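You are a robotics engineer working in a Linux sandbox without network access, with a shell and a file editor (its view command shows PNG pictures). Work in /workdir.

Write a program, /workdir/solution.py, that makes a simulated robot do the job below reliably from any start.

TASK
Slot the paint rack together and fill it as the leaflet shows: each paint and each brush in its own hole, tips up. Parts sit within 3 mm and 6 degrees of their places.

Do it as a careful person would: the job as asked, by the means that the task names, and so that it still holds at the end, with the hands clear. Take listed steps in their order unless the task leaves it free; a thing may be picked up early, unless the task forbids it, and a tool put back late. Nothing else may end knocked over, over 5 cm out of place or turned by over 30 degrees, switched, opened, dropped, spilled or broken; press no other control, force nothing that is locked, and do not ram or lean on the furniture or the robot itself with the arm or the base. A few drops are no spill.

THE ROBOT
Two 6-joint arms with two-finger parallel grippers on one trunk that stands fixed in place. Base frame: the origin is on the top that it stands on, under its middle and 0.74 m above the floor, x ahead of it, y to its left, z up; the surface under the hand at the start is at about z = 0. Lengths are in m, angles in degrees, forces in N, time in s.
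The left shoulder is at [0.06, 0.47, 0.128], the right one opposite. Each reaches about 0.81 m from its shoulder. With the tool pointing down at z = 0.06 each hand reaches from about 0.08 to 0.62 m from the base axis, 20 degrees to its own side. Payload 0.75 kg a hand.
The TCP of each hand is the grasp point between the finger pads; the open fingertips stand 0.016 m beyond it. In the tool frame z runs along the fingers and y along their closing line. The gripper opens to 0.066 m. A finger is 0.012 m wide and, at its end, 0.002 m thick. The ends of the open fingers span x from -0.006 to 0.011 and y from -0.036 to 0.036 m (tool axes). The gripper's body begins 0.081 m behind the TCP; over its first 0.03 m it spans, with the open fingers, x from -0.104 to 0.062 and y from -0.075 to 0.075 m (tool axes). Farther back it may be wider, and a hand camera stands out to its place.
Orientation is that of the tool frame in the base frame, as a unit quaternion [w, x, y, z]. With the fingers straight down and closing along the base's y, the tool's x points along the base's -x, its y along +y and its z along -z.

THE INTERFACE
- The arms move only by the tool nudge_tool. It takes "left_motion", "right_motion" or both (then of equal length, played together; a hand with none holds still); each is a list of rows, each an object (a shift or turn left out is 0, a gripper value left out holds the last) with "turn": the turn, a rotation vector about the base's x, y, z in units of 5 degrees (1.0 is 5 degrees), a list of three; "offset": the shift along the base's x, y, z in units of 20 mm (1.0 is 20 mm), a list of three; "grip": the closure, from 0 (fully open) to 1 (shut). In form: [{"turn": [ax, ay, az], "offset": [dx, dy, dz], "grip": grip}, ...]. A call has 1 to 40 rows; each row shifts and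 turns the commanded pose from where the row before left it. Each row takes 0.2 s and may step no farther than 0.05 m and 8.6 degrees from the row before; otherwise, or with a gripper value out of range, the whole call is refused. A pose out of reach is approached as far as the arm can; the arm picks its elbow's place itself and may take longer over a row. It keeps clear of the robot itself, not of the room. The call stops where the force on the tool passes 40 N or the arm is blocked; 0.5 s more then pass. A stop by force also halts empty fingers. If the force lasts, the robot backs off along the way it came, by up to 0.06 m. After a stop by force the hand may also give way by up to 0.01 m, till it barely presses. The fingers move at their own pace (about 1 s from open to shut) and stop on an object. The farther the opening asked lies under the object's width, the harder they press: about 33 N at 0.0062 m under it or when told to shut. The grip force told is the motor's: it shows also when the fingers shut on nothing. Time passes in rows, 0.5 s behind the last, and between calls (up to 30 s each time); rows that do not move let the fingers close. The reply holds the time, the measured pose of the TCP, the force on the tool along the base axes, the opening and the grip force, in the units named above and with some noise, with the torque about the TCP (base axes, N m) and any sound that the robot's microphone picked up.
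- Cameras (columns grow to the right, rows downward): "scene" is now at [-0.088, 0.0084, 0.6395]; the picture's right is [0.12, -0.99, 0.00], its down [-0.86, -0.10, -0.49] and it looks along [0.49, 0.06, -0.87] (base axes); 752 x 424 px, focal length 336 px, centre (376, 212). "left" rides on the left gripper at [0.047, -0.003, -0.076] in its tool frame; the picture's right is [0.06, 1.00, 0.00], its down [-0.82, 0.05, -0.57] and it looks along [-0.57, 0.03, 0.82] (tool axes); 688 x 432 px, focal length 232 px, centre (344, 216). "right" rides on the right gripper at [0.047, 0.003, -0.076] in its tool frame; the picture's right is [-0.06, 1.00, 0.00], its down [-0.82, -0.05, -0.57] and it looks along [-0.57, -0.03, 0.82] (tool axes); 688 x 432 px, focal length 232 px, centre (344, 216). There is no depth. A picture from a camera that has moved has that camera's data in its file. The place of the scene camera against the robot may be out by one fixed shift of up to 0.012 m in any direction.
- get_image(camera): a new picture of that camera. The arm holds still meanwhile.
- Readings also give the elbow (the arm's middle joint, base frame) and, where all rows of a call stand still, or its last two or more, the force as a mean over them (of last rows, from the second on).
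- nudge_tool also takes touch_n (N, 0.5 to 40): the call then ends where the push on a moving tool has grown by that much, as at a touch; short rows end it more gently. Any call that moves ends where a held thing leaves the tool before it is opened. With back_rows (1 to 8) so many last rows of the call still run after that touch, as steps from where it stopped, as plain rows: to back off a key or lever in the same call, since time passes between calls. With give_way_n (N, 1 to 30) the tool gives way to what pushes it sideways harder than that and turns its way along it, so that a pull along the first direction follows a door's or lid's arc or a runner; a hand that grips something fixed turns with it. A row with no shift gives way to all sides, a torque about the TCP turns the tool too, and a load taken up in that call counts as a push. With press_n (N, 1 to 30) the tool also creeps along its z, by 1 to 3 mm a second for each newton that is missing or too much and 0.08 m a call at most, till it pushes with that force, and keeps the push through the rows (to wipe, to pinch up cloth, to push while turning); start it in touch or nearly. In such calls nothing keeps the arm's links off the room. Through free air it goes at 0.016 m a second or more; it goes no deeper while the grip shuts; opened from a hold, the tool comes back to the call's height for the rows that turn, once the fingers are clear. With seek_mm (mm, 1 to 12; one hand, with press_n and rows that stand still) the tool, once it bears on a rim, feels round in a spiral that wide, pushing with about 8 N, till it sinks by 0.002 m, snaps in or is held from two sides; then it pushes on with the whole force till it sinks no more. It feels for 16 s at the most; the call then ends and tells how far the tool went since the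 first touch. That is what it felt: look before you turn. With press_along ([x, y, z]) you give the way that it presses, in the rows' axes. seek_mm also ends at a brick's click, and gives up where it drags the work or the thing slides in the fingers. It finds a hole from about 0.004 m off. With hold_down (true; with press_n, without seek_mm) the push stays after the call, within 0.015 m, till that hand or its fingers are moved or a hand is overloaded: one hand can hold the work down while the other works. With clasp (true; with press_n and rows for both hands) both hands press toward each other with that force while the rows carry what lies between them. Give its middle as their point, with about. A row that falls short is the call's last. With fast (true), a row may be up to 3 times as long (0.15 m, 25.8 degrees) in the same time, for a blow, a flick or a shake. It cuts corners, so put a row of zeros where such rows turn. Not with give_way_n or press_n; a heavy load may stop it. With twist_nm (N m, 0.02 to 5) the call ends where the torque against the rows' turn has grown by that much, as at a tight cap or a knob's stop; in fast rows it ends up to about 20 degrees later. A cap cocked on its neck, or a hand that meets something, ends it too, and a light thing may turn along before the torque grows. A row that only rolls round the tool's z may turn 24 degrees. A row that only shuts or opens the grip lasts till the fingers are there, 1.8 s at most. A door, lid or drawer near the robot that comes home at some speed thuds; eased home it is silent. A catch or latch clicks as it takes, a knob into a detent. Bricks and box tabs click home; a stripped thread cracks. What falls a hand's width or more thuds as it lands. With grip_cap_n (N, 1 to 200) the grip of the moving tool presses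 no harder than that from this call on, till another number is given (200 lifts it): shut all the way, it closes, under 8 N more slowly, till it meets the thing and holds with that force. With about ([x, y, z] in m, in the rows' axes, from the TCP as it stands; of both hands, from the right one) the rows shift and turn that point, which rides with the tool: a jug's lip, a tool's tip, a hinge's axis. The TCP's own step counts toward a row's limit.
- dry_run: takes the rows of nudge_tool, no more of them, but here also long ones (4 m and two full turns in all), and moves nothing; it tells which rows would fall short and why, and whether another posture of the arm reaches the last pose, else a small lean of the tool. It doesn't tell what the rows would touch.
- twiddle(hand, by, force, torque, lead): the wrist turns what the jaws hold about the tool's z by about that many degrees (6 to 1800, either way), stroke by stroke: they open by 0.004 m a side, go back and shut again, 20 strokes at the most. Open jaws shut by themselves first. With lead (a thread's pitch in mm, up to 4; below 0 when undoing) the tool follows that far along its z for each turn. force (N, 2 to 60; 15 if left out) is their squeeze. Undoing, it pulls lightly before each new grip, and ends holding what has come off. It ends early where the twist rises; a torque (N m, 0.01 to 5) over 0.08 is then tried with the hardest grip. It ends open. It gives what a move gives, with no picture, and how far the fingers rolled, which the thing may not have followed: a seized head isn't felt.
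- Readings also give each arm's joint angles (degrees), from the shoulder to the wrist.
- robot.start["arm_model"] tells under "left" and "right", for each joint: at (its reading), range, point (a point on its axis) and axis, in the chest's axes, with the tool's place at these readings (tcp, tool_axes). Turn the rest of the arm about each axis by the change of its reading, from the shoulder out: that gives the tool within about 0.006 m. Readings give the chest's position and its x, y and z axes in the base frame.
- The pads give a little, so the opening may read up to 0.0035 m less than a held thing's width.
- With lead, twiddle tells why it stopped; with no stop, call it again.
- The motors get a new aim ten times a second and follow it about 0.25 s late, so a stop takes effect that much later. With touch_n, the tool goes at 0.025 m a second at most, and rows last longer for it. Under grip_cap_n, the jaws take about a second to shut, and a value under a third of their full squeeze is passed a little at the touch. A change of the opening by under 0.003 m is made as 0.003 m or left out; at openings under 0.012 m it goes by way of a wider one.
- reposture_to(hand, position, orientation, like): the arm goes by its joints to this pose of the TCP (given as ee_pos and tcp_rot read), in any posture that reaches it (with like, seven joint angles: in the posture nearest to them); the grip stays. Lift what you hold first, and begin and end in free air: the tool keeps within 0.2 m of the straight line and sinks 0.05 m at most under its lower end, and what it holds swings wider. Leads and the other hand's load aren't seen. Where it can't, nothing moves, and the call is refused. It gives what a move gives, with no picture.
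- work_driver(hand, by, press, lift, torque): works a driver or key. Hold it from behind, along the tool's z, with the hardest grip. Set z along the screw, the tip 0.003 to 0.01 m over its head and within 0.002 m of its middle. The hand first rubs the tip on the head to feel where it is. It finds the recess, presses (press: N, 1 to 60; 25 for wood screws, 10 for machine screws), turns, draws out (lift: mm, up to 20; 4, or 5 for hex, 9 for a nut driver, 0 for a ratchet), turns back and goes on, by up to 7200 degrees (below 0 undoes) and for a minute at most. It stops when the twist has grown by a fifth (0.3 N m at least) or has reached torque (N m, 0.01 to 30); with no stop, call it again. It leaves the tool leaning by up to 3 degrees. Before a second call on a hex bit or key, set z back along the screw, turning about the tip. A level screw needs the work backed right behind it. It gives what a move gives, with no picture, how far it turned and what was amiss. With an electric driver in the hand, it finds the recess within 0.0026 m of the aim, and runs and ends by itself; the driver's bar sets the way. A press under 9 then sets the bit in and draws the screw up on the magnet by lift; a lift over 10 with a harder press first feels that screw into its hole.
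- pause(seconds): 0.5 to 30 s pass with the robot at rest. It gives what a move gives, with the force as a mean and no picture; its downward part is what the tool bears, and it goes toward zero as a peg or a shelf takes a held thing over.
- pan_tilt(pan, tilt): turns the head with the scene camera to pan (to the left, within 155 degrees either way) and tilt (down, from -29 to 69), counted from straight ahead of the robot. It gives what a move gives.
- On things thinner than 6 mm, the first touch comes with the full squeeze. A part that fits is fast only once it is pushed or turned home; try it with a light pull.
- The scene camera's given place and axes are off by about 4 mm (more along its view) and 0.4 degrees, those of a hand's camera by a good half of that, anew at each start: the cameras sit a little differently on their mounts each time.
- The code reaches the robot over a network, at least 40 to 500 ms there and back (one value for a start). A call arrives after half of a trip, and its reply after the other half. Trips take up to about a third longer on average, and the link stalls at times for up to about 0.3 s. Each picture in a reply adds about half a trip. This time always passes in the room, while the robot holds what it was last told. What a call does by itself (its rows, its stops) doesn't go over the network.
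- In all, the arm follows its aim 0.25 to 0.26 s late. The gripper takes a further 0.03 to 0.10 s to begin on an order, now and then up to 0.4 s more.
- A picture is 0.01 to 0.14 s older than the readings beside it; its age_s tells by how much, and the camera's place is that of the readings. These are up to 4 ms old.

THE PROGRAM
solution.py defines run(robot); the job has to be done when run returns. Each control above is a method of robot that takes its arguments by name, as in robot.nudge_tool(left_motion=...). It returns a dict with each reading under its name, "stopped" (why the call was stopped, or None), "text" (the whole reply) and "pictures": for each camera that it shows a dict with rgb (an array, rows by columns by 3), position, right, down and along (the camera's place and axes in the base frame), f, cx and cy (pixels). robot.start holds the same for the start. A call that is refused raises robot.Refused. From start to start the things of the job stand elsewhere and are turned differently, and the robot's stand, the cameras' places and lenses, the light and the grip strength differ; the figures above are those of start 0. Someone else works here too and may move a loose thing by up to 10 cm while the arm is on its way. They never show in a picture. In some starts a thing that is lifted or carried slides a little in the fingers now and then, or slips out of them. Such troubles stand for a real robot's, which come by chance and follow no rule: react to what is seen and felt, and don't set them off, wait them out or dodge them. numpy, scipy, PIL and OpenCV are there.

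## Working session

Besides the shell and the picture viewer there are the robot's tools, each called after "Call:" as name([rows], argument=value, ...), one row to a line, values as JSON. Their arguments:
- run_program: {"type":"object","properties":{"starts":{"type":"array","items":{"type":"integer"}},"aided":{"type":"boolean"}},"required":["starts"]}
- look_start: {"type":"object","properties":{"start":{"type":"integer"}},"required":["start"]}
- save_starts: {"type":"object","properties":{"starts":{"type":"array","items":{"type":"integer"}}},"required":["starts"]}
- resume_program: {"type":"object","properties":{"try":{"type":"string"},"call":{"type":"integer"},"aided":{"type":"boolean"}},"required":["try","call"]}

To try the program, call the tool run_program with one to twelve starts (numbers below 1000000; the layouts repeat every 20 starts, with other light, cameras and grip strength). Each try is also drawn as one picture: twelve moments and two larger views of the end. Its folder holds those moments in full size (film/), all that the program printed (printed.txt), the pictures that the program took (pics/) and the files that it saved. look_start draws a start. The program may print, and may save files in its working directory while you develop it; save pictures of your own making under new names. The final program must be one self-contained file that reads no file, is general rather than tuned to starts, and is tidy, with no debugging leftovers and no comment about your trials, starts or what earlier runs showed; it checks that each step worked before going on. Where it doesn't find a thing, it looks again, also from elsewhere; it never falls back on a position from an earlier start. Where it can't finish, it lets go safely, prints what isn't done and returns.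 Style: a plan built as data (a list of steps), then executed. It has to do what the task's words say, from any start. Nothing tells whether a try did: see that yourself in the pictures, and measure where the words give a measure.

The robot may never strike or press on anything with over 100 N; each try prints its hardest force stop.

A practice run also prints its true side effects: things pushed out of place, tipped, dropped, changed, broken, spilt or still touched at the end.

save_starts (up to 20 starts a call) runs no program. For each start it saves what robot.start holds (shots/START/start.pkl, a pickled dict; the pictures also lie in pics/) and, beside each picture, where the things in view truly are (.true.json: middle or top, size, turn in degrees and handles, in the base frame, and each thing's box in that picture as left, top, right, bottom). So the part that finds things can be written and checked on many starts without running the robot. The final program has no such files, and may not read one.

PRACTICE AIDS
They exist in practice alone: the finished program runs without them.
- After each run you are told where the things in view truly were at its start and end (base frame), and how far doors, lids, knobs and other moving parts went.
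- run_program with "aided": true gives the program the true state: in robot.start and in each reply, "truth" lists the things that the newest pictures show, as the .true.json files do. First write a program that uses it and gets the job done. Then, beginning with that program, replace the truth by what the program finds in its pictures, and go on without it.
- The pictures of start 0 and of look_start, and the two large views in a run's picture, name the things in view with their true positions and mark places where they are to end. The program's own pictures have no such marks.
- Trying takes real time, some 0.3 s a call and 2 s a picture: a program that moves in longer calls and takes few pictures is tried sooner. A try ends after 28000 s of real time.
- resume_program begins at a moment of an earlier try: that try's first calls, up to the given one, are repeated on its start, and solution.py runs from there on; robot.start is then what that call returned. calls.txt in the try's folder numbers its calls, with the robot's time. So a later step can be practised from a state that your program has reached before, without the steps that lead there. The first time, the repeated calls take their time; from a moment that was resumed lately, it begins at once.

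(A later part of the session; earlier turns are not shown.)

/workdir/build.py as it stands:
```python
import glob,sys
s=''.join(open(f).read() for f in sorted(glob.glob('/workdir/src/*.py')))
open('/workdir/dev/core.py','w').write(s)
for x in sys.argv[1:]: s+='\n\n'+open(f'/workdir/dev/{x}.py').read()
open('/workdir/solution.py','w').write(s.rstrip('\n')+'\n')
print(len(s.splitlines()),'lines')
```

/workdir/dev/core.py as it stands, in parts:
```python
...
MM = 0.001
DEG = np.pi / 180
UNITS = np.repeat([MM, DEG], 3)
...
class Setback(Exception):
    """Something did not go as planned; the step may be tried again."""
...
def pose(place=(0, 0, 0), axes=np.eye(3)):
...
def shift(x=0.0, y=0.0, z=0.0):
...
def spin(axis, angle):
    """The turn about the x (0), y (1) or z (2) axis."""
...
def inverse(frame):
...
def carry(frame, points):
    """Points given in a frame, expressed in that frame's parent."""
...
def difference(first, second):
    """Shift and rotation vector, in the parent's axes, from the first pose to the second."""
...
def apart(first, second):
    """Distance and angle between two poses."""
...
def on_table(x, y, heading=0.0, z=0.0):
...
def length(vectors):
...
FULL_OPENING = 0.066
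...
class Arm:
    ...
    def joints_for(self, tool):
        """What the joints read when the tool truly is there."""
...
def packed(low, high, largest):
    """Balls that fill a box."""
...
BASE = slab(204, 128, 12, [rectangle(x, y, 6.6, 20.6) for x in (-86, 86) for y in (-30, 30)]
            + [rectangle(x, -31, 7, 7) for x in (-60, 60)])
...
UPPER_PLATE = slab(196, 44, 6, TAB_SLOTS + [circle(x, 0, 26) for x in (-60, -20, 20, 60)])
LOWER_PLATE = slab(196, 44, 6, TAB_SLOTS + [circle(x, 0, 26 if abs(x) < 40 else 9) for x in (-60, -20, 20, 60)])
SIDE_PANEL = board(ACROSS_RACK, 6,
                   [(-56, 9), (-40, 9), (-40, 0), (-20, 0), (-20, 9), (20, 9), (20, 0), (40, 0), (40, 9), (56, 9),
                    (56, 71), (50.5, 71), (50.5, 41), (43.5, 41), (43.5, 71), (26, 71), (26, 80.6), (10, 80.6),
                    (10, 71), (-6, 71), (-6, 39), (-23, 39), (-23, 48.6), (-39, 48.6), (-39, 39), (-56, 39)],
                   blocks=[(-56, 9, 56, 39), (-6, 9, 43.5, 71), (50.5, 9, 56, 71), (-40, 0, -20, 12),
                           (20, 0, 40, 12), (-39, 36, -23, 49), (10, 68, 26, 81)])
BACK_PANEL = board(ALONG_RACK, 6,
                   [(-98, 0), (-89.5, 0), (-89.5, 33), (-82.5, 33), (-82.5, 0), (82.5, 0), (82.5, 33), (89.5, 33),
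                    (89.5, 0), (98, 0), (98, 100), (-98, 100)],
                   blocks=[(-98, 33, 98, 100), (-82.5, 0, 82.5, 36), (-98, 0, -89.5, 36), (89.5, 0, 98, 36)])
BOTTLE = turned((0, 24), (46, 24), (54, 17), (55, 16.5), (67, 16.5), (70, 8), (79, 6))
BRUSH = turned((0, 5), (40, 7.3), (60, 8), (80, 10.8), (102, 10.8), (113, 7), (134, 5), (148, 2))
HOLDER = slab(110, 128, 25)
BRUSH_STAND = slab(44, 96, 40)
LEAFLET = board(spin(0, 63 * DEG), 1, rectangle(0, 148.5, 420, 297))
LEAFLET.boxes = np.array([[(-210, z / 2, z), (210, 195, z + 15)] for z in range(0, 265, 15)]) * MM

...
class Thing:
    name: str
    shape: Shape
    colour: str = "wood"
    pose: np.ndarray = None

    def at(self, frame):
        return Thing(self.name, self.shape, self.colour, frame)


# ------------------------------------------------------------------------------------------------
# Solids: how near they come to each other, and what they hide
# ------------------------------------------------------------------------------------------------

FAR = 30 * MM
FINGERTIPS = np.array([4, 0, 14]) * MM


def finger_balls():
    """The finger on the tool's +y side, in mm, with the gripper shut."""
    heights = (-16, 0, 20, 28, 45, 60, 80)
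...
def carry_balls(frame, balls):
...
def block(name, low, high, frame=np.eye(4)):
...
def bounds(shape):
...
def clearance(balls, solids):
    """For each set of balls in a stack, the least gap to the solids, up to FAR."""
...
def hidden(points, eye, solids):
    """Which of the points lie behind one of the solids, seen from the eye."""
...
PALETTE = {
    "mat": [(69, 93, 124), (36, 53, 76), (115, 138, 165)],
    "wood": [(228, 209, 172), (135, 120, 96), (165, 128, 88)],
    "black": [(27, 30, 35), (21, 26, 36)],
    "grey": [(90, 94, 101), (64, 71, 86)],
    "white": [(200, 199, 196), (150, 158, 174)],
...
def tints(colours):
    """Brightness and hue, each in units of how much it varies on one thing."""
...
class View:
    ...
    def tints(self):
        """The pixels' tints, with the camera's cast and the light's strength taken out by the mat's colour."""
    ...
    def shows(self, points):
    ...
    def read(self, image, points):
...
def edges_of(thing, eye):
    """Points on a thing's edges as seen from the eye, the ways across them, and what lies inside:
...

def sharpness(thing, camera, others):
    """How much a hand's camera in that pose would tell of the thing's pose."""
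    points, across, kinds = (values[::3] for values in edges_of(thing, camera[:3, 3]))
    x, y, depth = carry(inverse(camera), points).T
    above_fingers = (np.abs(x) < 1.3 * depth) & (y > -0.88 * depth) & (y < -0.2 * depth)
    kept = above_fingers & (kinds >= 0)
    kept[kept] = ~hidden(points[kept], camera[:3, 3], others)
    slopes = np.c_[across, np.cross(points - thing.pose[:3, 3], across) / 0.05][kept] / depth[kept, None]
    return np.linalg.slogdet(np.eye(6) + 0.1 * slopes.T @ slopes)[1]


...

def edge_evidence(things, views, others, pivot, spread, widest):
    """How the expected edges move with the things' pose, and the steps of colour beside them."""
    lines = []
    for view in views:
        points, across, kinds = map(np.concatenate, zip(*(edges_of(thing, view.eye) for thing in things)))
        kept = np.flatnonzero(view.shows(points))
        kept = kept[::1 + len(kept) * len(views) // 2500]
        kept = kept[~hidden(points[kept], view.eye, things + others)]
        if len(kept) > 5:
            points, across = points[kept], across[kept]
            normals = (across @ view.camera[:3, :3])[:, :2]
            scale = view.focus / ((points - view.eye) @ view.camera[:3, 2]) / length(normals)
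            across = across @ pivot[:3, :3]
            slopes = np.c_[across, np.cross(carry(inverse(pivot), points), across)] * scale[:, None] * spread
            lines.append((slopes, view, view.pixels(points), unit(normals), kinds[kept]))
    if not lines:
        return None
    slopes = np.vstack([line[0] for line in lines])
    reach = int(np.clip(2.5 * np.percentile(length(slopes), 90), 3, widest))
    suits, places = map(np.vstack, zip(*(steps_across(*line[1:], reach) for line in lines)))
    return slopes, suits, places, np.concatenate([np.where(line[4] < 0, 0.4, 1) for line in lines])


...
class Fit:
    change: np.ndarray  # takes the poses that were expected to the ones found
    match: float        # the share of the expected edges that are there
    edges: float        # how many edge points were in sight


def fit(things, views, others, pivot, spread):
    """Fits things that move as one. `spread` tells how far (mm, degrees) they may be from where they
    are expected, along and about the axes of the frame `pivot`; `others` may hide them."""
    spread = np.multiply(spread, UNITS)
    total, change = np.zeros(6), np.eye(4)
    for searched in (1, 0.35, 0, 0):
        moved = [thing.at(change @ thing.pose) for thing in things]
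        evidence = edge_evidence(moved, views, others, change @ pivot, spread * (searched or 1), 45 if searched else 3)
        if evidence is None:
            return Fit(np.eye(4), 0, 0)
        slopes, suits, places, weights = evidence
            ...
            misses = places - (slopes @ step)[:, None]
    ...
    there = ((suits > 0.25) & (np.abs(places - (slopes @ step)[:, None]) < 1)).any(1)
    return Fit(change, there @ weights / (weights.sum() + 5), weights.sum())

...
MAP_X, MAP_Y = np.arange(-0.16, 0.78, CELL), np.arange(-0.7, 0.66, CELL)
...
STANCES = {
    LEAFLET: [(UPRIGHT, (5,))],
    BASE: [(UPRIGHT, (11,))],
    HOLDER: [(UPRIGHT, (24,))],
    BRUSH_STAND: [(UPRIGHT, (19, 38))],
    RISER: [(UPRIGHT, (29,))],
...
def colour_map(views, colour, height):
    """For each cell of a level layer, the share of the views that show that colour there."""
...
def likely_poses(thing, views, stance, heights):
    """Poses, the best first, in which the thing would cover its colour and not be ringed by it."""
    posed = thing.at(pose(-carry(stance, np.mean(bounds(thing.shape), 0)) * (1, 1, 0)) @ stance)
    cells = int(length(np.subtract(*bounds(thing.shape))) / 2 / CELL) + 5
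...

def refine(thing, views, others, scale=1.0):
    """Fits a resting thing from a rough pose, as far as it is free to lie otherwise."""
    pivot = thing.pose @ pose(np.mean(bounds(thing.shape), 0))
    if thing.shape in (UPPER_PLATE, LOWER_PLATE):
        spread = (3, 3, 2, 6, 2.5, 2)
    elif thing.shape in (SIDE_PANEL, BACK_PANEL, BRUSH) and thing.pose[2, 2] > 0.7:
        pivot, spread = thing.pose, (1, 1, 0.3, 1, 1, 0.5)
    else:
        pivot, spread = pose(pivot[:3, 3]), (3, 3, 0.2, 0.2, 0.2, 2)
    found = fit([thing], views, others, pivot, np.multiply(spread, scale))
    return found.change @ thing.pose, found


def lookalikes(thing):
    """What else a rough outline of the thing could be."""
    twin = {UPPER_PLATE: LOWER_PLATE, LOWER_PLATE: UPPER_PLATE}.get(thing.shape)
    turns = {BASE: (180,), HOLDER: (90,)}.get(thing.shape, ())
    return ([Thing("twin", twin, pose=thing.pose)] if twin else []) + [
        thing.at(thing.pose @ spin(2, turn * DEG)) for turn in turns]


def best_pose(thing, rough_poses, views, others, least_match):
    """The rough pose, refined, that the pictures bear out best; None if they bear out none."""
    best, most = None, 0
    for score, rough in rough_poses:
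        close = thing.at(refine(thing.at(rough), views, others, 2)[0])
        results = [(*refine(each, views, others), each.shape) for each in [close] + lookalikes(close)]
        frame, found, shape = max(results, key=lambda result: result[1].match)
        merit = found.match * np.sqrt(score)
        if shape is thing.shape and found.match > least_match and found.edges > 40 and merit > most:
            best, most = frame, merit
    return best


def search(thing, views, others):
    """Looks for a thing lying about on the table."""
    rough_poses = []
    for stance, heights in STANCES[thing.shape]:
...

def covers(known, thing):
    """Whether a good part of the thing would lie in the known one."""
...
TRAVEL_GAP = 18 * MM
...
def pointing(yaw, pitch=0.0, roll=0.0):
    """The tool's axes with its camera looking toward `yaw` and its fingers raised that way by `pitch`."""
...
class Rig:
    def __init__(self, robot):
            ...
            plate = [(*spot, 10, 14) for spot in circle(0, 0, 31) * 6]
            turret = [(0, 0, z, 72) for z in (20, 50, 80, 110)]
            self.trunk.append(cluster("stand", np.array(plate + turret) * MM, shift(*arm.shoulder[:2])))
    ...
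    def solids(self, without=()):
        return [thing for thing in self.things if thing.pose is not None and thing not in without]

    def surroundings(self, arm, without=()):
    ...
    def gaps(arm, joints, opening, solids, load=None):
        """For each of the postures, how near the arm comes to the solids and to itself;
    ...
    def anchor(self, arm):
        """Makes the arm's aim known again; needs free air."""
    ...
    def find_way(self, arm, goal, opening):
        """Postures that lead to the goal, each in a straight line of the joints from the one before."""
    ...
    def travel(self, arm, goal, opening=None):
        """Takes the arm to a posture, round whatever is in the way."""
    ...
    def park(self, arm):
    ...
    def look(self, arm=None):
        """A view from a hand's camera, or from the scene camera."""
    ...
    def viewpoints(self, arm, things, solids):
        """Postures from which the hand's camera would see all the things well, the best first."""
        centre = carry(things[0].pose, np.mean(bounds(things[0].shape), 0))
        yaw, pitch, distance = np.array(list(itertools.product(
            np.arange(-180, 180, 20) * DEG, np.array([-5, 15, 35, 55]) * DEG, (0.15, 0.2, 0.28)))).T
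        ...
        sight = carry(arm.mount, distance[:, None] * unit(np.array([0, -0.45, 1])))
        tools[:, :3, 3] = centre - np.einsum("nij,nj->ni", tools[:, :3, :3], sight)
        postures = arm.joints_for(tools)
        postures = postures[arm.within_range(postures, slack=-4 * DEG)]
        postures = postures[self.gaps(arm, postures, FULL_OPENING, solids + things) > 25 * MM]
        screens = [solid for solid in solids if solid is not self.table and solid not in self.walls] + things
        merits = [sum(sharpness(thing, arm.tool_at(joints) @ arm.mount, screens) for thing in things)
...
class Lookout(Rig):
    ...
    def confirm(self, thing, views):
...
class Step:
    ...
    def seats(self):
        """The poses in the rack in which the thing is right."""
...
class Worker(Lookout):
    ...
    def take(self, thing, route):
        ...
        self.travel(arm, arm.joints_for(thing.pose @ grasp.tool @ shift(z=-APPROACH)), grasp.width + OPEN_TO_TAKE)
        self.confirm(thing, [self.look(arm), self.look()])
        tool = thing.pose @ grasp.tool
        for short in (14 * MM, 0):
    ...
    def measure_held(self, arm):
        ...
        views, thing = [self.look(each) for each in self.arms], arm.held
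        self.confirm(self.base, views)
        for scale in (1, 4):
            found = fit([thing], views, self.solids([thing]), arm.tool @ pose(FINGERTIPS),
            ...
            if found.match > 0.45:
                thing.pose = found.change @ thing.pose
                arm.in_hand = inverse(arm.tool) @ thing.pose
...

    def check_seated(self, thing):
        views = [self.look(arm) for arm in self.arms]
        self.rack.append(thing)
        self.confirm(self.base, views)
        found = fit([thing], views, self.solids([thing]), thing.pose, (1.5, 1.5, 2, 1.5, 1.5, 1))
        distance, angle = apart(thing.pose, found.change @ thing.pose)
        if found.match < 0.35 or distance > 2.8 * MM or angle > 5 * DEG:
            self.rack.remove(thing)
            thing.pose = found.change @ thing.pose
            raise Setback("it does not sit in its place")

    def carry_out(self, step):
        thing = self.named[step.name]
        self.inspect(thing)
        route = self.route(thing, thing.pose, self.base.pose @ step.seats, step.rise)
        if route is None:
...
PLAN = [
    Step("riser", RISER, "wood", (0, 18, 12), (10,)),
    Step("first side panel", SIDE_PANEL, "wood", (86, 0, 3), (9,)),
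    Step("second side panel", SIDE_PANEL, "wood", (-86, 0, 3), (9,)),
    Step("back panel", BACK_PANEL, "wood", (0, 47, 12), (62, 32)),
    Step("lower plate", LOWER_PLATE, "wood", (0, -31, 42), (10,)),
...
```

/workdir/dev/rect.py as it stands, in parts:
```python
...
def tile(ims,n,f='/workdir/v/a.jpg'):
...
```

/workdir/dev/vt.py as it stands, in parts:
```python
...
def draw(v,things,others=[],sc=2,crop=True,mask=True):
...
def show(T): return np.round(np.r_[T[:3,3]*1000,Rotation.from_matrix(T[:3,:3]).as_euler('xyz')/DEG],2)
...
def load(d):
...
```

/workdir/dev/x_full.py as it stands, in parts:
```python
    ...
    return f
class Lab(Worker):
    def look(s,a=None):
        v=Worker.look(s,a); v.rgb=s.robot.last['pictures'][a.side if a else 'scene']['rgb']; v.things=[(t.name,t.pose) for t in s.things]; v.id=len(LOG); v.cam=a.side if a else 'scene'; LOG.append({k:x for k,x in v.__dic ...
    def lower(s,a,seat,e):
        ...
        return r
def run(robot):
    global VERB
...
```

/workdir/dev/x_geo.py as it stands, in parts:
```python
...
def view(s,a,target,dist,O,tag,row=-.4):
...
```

```bash
cd /workdir && python3 - <<'E'
def sub(f,*pairs):
    f='/workdir/src/'+f; s=open(f).read()
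    for a,b in pairs:
        assert a in s,(f,a); s=s.replace(a,b)
    open(f,'w').write(s)
open('/workdir/sub.py','w').write('''import glob
def sub(f,*pairs):
    f=(glob.glob('/workdir/src/'+f+'*')+glob.glob('/workdir/dev/'+f+'*'))[0]; s=open(f).read()
    for a,b in pairs:
        if isinstance(a,tuple):
            i=s.index(a[0]); j=s.index(a[1],i+1) if a[1] else len(s); s=s[:i]+b+s[j:]
        else:
            assert a in s,(f,a); s=s.replace(a,b)
    open(f,'w').write(s)
''')
E
python3 - <<'E'
from sub import sub
sub('30',('''LEAFLET.boxes = np.array([[(-210, z / 2, z), (210, 195, z + 15)] for z in range(0, 265, 15)]) * MM''','''LEAFLET.boxes = np.array([[(-210, z / 2, z), (210, 195 if z else 20, z + 15)] for z in range(0, 265, 15)]) * MM
LEAFLET.balls = packed(*LEAFLET.boxes[0] / MM, 8) * MM'''),
(('    pose: np.ndarray = None',None),'''    pose: np.ndarray = None
    riders: tuple = ()  # things that sit in it, with their poses counted from it

    def at(self, frame):
        return Thing(self.name, self.shape, self.colour, frame, self.riders)

    @property
    def pieces(self):
        return [self, *(rider.at(self.pose @ rider.pose) for rider in self.riders)]

    @property
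    def middle(self):
        return carry(self.pose, self.shape.balls[:, :3].mean(0))


'''))
sub('50',('''def sharpness(thing, camera, others):''','''def all_edges_of(thing, eye):
    return map(np.concatenate, zip(*(edges_of(piece, eye) for piece in thing.pieces)))


def sharpness(thing, camera, others):'''),('for values in edges_of(','for values in all_edges_of('),
('def edge_evidence(things,','def edge_evidence(thing,'),("with the things' pose","with the thing's pose"),
('map(np.concatenate, zip(*(edges_of(thing, view.eye) for thing in things)))','all_edges_of(thing, view.eye)'),('things + others)]','thing.pieces + others)]'),
(('def fit(things','    spread = np.mul'),'''def fit(thing, views, others, pivot, spread):
    """Fits a thing's pose. `spread` tells how far (mm, degrees) it may be from where it is expected,
    along and about the axes of the frame `pivot`; `others` may hide it."""
'''),
('''        moved = [thing.at(change @ thing.pose) for thing in things]
        evidence = edge_evidence(moved, views, others, change @ pivot, spread * (searched or 1), 45 if searched else 3)
''','''        evidence = edge_evidence(thing.at(change @ thing.pose), views, others, change @ pivot,
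                                 spread * (searched or 1), 45 if searched else 3)
'''),
('''    change: np.ndarray  # takes the poses that were expected to the ones found
    match: float        # the share of the expected edges that are there
    edges: float        # how many edge points were in sight''','''    pose: np.ndarray
    match: float  # the share of the expected edges that are there
    edges: float  # how many edge points were in sight'''),('Fit(np.eye(4), 0, 0)','Fit(thing.pose, 0, 0)'),('Fit(change, there','Fit(change @ thing.pose, there'))
sub('60',('''    posed = thing.at(pose(-carry(stance, np.mean(bounds(thing.shape), 0)) * (1, 1, 0)) @ stance)''','''    posed = thing.at(pose(-thing.at(stance).middle * (1, 1, 0)) @ stance)'''),
(('def refine(','def search('),'''def refine(thing, views, others, scale=1.0):
    """Fits a resting thing from a rough pose, as far as it is free to lie otherwise."""
    if thing.shape in (UPPER_PLATE, LOWER_PLATE):
        pivot, spread = thing.pose, (3, 3, 2, 6, 2.5, 2)
    elif thing.shape in (SIDE_PANEL, BACK_PANEL, BRUSH) and thing.pose[2, 2] > 0.7:
        pivot, spread = thing.pose, (1.5, 1.5, 0.3, 1, 1, 0.5)
    else:
        pivot, spread = pose(thing.middle), (3, 3, 0.2, 0.1, 0.1, 2)
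    return fit(thing, views, others, pivot, np.multiply(spread, scale))


def lookalikes(thing):
    """What else a rough outline of the thing could be."""
    twin = {UPPER_PLATE: LOWER_PLATE, LOWER_PLATE: UPPER_PLATE}.get(thing.shape)
    turn = pose(thing.middle) @ spin(2, (90 if thing.shape is HOLDER else 180) * DEG) @ pose(-thing.middle)
    return [thing, Thing("twin", twin, pose=thing.pose) if twin else thing.at(turn @ thing.pose)]


def least_match(thing):
    """Panels among other wood show fewer of their edges than the rest does."""
    return 0.35 if thing.shape in (SIDE_PANEL, BACK_PANEL, HOLDER, LEAFLET) else 0.5


def best_pose(thing, rough_poses, views, others):
    """The rough pose, refined, that the pictures bear out best; None if they bear out none."""
    best, most = None, 0
    for score, rough in rough_poses:
        fits = [(refine(each.at(refine(each, views, others, 2).pose), views, others), each.shape)
                for each in lookalikes(thing.at(rough))]
        found, shape = max(fits, key=lambda entry: entry[0].match)
        merit = found.match * np.sqrt(score)
        if shape is thing.shape and found.match > least_match(thing) + 0.05 and found.edges > 40 and merit > most:
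            best, most = found.pose, merit
    return best


'''),
(('def search(','def covers('),'''def search(thing, homes, views, others):
    """Looks for a thing in the poses where it belongs, then lying about on the table."""
    def free(rough_poses):
        return list(itertools.islice((rough for rough in rough_poses if not covered(thing.at(rough[1]), others)), 4))

    at_home = best_pose(thing, free((1, home) for home in homes), views, others)
    if at_home is not None:
        return at_home
    return best_pose(thing, [rough for stance in STANCES[thing.shape]
                             for rough in free(likely_poses(thing, views, *stance))], views, others)


'''),
(('def covers(',None),'''def covered(thing, solids):
    """Whether a good part of the thing would lie in the solids."""
    return (clearance(carry_balls(thing.pose, thing.shape.balls)[:, None], solids) < -4 * MM).mean() > 0.4


def tint_of(thing, views, others):
    points = carry(thing.pose, np.outer((0.4, 0.48, 0.56, 0.72), Z) * bounds(thing.shape)[1][2])
    seen = [view.read(view.tints, points)[view.shows(points) & ~hidden(points, view.eye, others)] for view in views]
    return np.median(np.vstack(seen + [tints(PALETTE[thing.colour][0])]), 0)


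def sort_by_colour(things, views, solids):
    """Shares out the poses found among things of one shape so that the colours agree best."""
    found = [thing for thing in things if thing.pose is not None]
    seen = [tint_of(thing, views, [solid for solid in solids if solid is not thing]) for thing in found]
    misfits = cdist(np.reshape(seen, (-1, 3)), tints([PALETTE[thing.colour][0] for thing in things])) ** 2
    poses = {things[j]: found[i].pose for i, j in zip(*linear_sum_assignment(misfits))}
    for thing in things:
        thing.pose = poses.get(thing)


'''))
sub('70',('''        return [thing for thing in self.things if thing.pose is not None and thing not in without]''','''        return [piece for thing in self.things if thing.pose is not None and thing not in without
                for piece in thing.pieces]'''),
('''for z in (20, 50, 80, 110)]''','''for z in (20, 50, 80, 110)] + [(x, 0, 25, 55) for x in (-90, -125, -160)]'''),
('''        centre = carry(things[0].pose, np.mean(bounds(things[0].shape), 0))
''','''        solids = solids + [piece for thing in things for piece in thing.pieces]
'''),('centre - np.einsum','things[0].middle - np.einsum'),('solids + things) > 25','solids) > 25'),(' not in self.walls] + things',' not in self.walls]'))
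E
cat > src/75_lookout.py <<'E'
# ------------------------------------------------------------------------------------------------
# Keeping track of where everything is
# ------------------------------------------------------------------------------------------------

# The left hand's tour, mirrored for the right: x, y, z (m), yaw, pitch, roll (degrees).
TOUR = [(0.29, 0.16, 0.24, -45, 15, 10), (0.2, 0.16, 0.22, 10, 10, 0), (0.18, 0.17, 0.22, -130, -10, -15),
        (0.24, 0.28, 0.22, -185, 0, 0), (0.33, 0.32, 0.22, -100, -20, 10), (0.44, 0.38, 0.24, 0, 0, 0),
        (0.36, 0.34, 0.25, 50, -20, 0)]


class Lookout(Rig):
    def __init__(self, robot, parts):
        super().__init__(robot)
        self.base, self.holder = Thing("base", BASE), Thing("holder", HOLDER)
        self.leaflet, self.brush_stand = Thing("leaflet", LEAFLET, "white"), Thing("brush stand", BRUSH_STAND)
        self.things = [self.leaflet, self.base, self.holder, self.brush_stand]
        self.things += sorted(parts, key=lambda part: part.shape is not BACK_PANEL)
        self.off_the_mat, self.bare_mat = [], None

    def tour(self, arm):
        views, mirror = [], -arm.sign
        for x, y, z, *angles in TOUR:
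            joints = arm.joints_for(shift(x, mirror * y, z) @ pointing(*np.multiply(angles, (mirror, 1, mirror)) * DEG))
            if self.gaps(arm, joints, FULL_OPENING, self.surroundings(arm)) > TRAVEL_GAP:
                self.travel(arm, joints, FULL_OPENING)
                views.append(self.look(arm))
        self.park(arm)
        return views

    def overview(self):
        for arm in self.arms:
            self.park(arm)
        return [self.look(arm) for arm in (*self.arms, None)]

    def first_survey(self):
        """Calibrates the arms and finds the room's bounds and all things, from above all that stands there."""
        self.robot.pan_tilt(pan=0, tilt=60)
        self.walls += [block("unseen", (-1, -0.38, 0), (1, 0.38, 0.15)), block("unseen", (0.47, -0.26, 0), (1, 0.26, 0.27))]
        for arm in self.arms:
            self.anchor(arm)
        views = [self.look(arm) for arm in self.arms]
        self.park(self.arms[1])
        views += self.tour(self.arms[0]) + self.tour(self.arms[1]) + self.overview()
        self.find_bounds(views)
        self.identify(views)

    def find_bounds(self, views):
        self.bare_mat = colour_map(views, "mat", 0) > 0.3
        near, far = MAP_X[self.bare_mat.mean(1) > 0.15][[0, -1]]
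        right, left = MAP_Y[self.bare_mat.mean(0) > 0.15][[0, -1]]
        self.walls = [block("wall", (-2, left, -1), (2, 2, 2)), block("wall", (far, -2, -1), (2, 2, 2)),
                      block("next table", (-2, -2, -1), (2, right - 0.04, 0.3))]
        self.off_the_mat = [block("edge", (-2, -2, -1), (near, 2, 0.1)), block("edge", (-2, -2, -1), (2, right, 0.1))]

    def homes(self, thing):
        """The poses in which the thing would stand in the holder or the brush stand."""
        if thing.shape in (SIDE_PANEL, BACK_PANEL) and self.holder.pose is not None:
            turn = 90 * DEG * (thing.shape is SIDE_PANEL)
            return [self.holder.pose @ on_table(0, y * MM, turn, 5 * MM) for y in (-42, 0, 42)]
        if thing.shape is BRUSH and self.brush_stand.pose is not None:
            return [self.brush_stand.pose @ shift(y=y * MM) for y in (-26, 26)]
        return []

    def identify(self, views):
        """Searches the views for all things whose place is not known."""
        missing = self.missing()
        for thing in missing:
            others = self.solids() + self.trunk + self.walls + self.off_the_mat
            thing.pose = search(thing, self.homes(thing), views, others)
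        for shape in {thing.shape for thing in missing} & {BOTTLE, BRUSH}:
            sort_by_colour([thing for thing in missing if thing.shape is shape], views, self.solids())

    def missing(self):
        return [thing for thing in self.things if thing.pose is None]

    def review(self, views):
        """Forgets the place of each thing that the views show to be gone, and returns those things."""
        held, gone = [arm.held for arm in self.arms], []
        for thing in self.things:
            if thing.pose is not None and thing not in held:
                found = refine(thing, views, self.solids([thing]))
                if found.edges > 40 and found.match < least_match(thing) - 0.1:
                    gone.append(thing)
                elif found.match > 0.7 and apart(thing.pose, found.pose)[0] > 4 * MM:
                    thing.pose = found.pose
        for thing in gone:
            thing.pose = None
        return gone

    def take_stock(self, *needed):
        """Looks over the table, and looks again from all round for what is not where it was."""
        views = self.overview()
        if self.review(views) or any(thing.pose is None for thing in needed):
            for arm in self.arms:
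                views += [] if arm.held else self.tour(arm)
            self.review(views)
            self.identify(views)
        for thing in needed:
            if thing.pose is None:
                raise Setback(f"the {thing.name} is nowhere to be seen")

    def measure(self, thing, views):
        """Measures a resting thing from close by."""
        found = refine(thing, views, self.solids([thing]))
        if found.match > least_match(thing) - 0.1:
            thing.pose = found.pose
        elif found.edges > 25:
            thing.pose = None
            raise Setback(f"the {thing.name} is not where it was")

    def go_and_see(self, arm, things, solids):
        for joints in self.viewpoints(arm, things, solids)[:3]:
            if self.find_way(arm, joints, FULL_OPENING) is not None:
                return self.travel(arm, joints, FULL_OPENING)
        raise Setback("there is no place to see it from")


E
python3 - <<'E'
from sub import sub
sub('90',('''        self.confirm(thing, [self.look(arm), self.look()])
''','''        views = [self.look(arm), self.look()]
        self.measure(thing, views[:1])
'''),('        self.confirm(self.base, views)\n        for scale','        self.measure(self.base, views)\n        for scale'),('fit([thing], views','fit(thing, views'),('thing.pose = found.change @ thing.pose','thing.pose = found.pose'),
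(('    def check_seated','        route = self.route'),'''    def check_seated(self, thing):
        views, place = [self.look(arm) for arm in self.arms], inverse(self.base.pose) @ thing.pose
        self.measure(self.base, views)
        seat = self.base.pose @ place
        found = fit(thing.at(seat), views, self.solids([thing]), seat, (1.5, 1.5, 2, 1.5, 1.5, 1))
        thing.pose = found.pose
        distance, angle = apart(seat, found.pose)
        if found.match < 0.35 or distance > 2.8 * MM or angle > 5 * DEG:
            raise Setback("it does not sit in its place")
        self.things.remove(thing)
        self.base.riders += (thing.at(place),)

    def carry_out(self, step, thing):
        self.take_stock(self.base, thing)
'''))
sub('x_full',(('def fit(things','class Lab'),'''def fit(t,views,others,pivot,spread):
    f=_fit(t,views,others,pivot,spread)
    if len(views)<4: print('  fit' if len(views)<3 else '   . fit',t.name,[v.id for v in views],difference(t.pose,f.pose)/UNITS,round(f.match,2),int(f.edges))
    return f
'''),("v.things=[(t.name,t.pose) for t in s.things]","v.things=[(t.name,t.pose) for t in s.solids()]"),("if k!='colours'","if k not in('colours','layers')"),
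(('def run(robot)',None),'''    def identify(s,V):
        M=s.missing(); pickle.dump(([LOG[v.id] for v in V],list(s.robot.truth.values())),open(f'survey{s.robot.n}.pkl','wb')); Worker.identify(s,V)
        for t in M: print('FOUND',t.name,None if t.pose is None else (show(t.pose),round(refine(t,V,s.solids([t])).match,2)))
def run(robot):
    parts=[Thing(p.name,p.shape,p.colour) for p in PLAN]; s=Lab(Spy(robot),parts)
    try:
        s.first_survey()
        for p,t in zip(PLAN,parts):
            print('STEP',p.name,s.robot.n); t0=time.process_time()
            try: s.carry_out(p,t)
            except Setback as e:
                print('SETBACK',e)
                if 'sit in' in str(e): s.things.remove(t); s.base.riders+=(t.at(p.seats[0]),)
                elif 'no arm' not in str(e): break
            print('  cpu',round(time.process_time()-t0,1))
        else:
            for a in s.arms: s.park(a)
    except Exception: print(traceback.format_exc())
    pickle.dump(LOG,open('log.pkl','wb')); print('\\n'*3000)
'''))
E
python3 build.py x_full
cat > dev/findtest.py <<'E'
import sys; sys.path.insert(0,'/workdir')
from dev.vt import *
import glob,types
def lookout():
    r=types.SimpleNamespace(start=pickle.load(open('/workdir/shots/7/start.pkl','rb')))
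    return Worker(r,[Thing(p.name,p.shape,p.colour) for p in PLAN])
if __name__=='__main__':
  for a in sys.argv[1:]:
    L,T=pickle.load(open(sorted(glob.glob(f'/workdir/runs/{a}*/survey*.pkl'),key=len)[0],'rb')); V=[load(l) for l in L]; s=lookout(); t0=time.time(); s.find_bounds(V); s.identify(V); out=[]
    for t in s.things:
        k='side' if 'side' in t.name else 'stand' if 'stand' in t.name else t.name.split()[0]; c=[x['centre'] for x in T if k in x['name']]
        if t.pose is None: out.append(f'{k} NONE'); continue
        e=min([length(carry(t.pose,np.mean(bounds(t.shape),0))-x) for x in c],default=-.001)*1000
        out.append(f"{k} {refine(t,V,s.solids([t])).match:.2f}"+(f' ERR{e:.0f}' if e>8 else ''))
    print(a,round(time.time()-t0),'; '.join(out))
  tile([draw(V[i],s.solids(),sc=2,crop=False,mask=False)[:500,300:1200] for i in (-1,)],1)
E
python3 dev/findtest.py 016
```

```text
1577 lines
016 49 leaflet 0.94; base 0.99; holder 0.95; stand 0.96; back 0.72; riser 0.99; side 0.70; side 0.66; lower 0.97; upper 0.96; black 0.76; grey 0.81; white 0.85; yellow 0.85; brown 0.86; green 0.78; orange 0.79; teal 0.83
```

View /workdir/v/a.jpg

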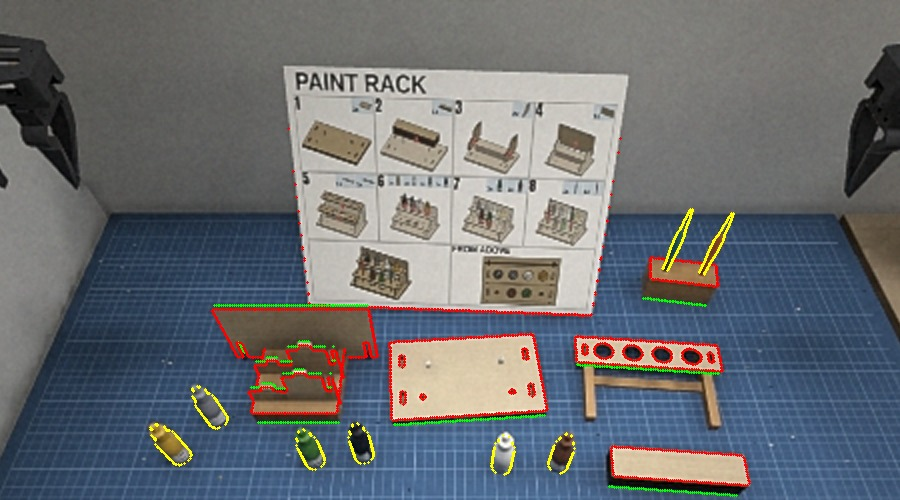

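```bash
cd /workdir && ls -la . src dev && wc -l src/*.py
```

```text
.:
total 144
drwxr-xr-x  9 agent agent  4096 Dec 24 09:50 .
drwxr-xr-x 22 root  root   4096 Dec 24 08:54 ..
-rw-r--r--  1 agent agent   296 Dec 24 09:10 build.py
drwxr-xr-x  3 agent agent  4096 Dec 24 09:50 dev
-rwxr-xr-x  1 agent agent    76 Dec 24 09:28 last.sh
drwxr-xr-x  2 agent agent  4096 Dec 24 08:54 pics
drwxr-xr-x 18 agent agent  4096 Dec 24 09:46 runs
drwxr-xr-x 22 agent agent  4096 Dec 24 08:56 shots
-rw-r--r--  1 agent agent 76950 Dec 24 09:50 solution.py
drwxr-xr-x  2 agent agent  4096 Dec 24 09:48 src
drwxr-xr-x  3 agent agent  4096 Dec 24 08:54 start0
-rw-r--r--  1 agent agent   355 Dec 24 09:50 sub.py
-rw-r--r--  1 agent agent   668 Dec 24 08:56 survey.py
-rw-r--r--  1 agent agent  1770 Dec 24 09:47 t1.py
-rw-r--r--  1 agent agent  1076 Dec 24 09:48 t2.py
drwxr-xr-x  2 agent agent  4096 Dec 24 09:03 v

dev:
total 148
drwxr-xr-x 3 agent agent  4096 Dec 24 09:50 .
drwxr-xr-x 9 agent agent  4096 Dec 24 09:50 ..
drwxr-xr-x 2 agent agent  4096 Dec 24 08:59 __pycache__
-rw-r--r-- 1 agent agent  1280 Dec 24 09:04 calib.py
-rw-r--r-- 1 agent agent 74118 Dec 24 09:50 core.py
-rw-r--r-- 1 agent agent  3810 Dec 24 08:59 ex.py
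-rw-r--r-- 1 agent agent  1052 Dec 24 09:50 findtest.py
-rw-r--r-- 1 agent agent  4166 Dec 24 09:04 grid.py
-rw-r--r-- 1 agent agent   729 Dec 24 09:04 plot.py
-rw-r--r-- 1 agent agent  1474 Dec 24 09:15 rect.py
-rw-r--r-- 1 agent agent  2426 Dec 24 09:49 vt.py
-rw-r--r-- 1 agent agent  2830 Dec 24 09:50 x_full.py
-rw-r--r-- 1 agent agent  3185 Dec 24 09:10 x_geo.py
-rw-r--r-- 1 agent agent  1989 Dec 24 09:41 x_ins.py
-rw-r--r-- 1 agent agent   941 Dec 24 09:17 x_jit.py
-rw-r--r-- 1 agent agent  4084 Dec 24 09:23 x_lab.py
-rw-r--r-- 1 agent agent  3358 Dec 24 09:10 x_rig.py
-rw-r--r-- 1 agent agent  1262 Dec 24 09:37 x_srv.py

src:
total 104
drwxr-xr-x 2 agent agent  4096 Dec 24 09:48 .
drwxr-xr-x 9 agent agent  4096 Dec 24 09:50 ..
-rw-r--r-- 1 agent agent  3878 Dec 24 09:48 00_head.py
-rw-r--r-- 1 agent agent  6313 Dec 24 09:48 10_mat.py
-rw-r--r-- 1 agent agent  7464 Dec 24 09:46 20_arm.py
-rw-r--r-- 1 agent agent  5732 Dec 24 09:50 30_kit.py
-rw-r--r-- 1 agent agent  4669 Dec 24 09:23 40_room.py
-rw-r--r-- 1 agent agent 10765 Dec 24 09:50 50_fit.py
-rw-r--r-- 1 agent agent  6753 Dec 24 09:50 60_find.py
-rw-r--r-- 1 agent agent 10870 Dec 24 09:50 70_rig.py
-rw-r--r-- 1 agent agent  5811 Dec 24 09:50 75_lookout.py
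-rw-r--r-- 1 agent agent  2279 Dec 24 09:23 80_grasp.py
-rw-r--r-- 1 agent agent  8442 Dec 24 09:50 90_work.py
-rw-r--r-- 1 agent agent  1142 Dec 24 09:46 95_plan.py
  117 src/00_head.py
  127 src/10_mat.py
  140 src/20_arm.py
  112 src/30_kit.py
  105 src/40_room.py
  201 src/50_fit.py
  131 src/60_find.py
  214 src/70_rig.py
  117 src/75_lookout.py
   53 src/80_grasp.py
  189 src/90_work.py
   20 src/95_plan.py
 1526 total
```

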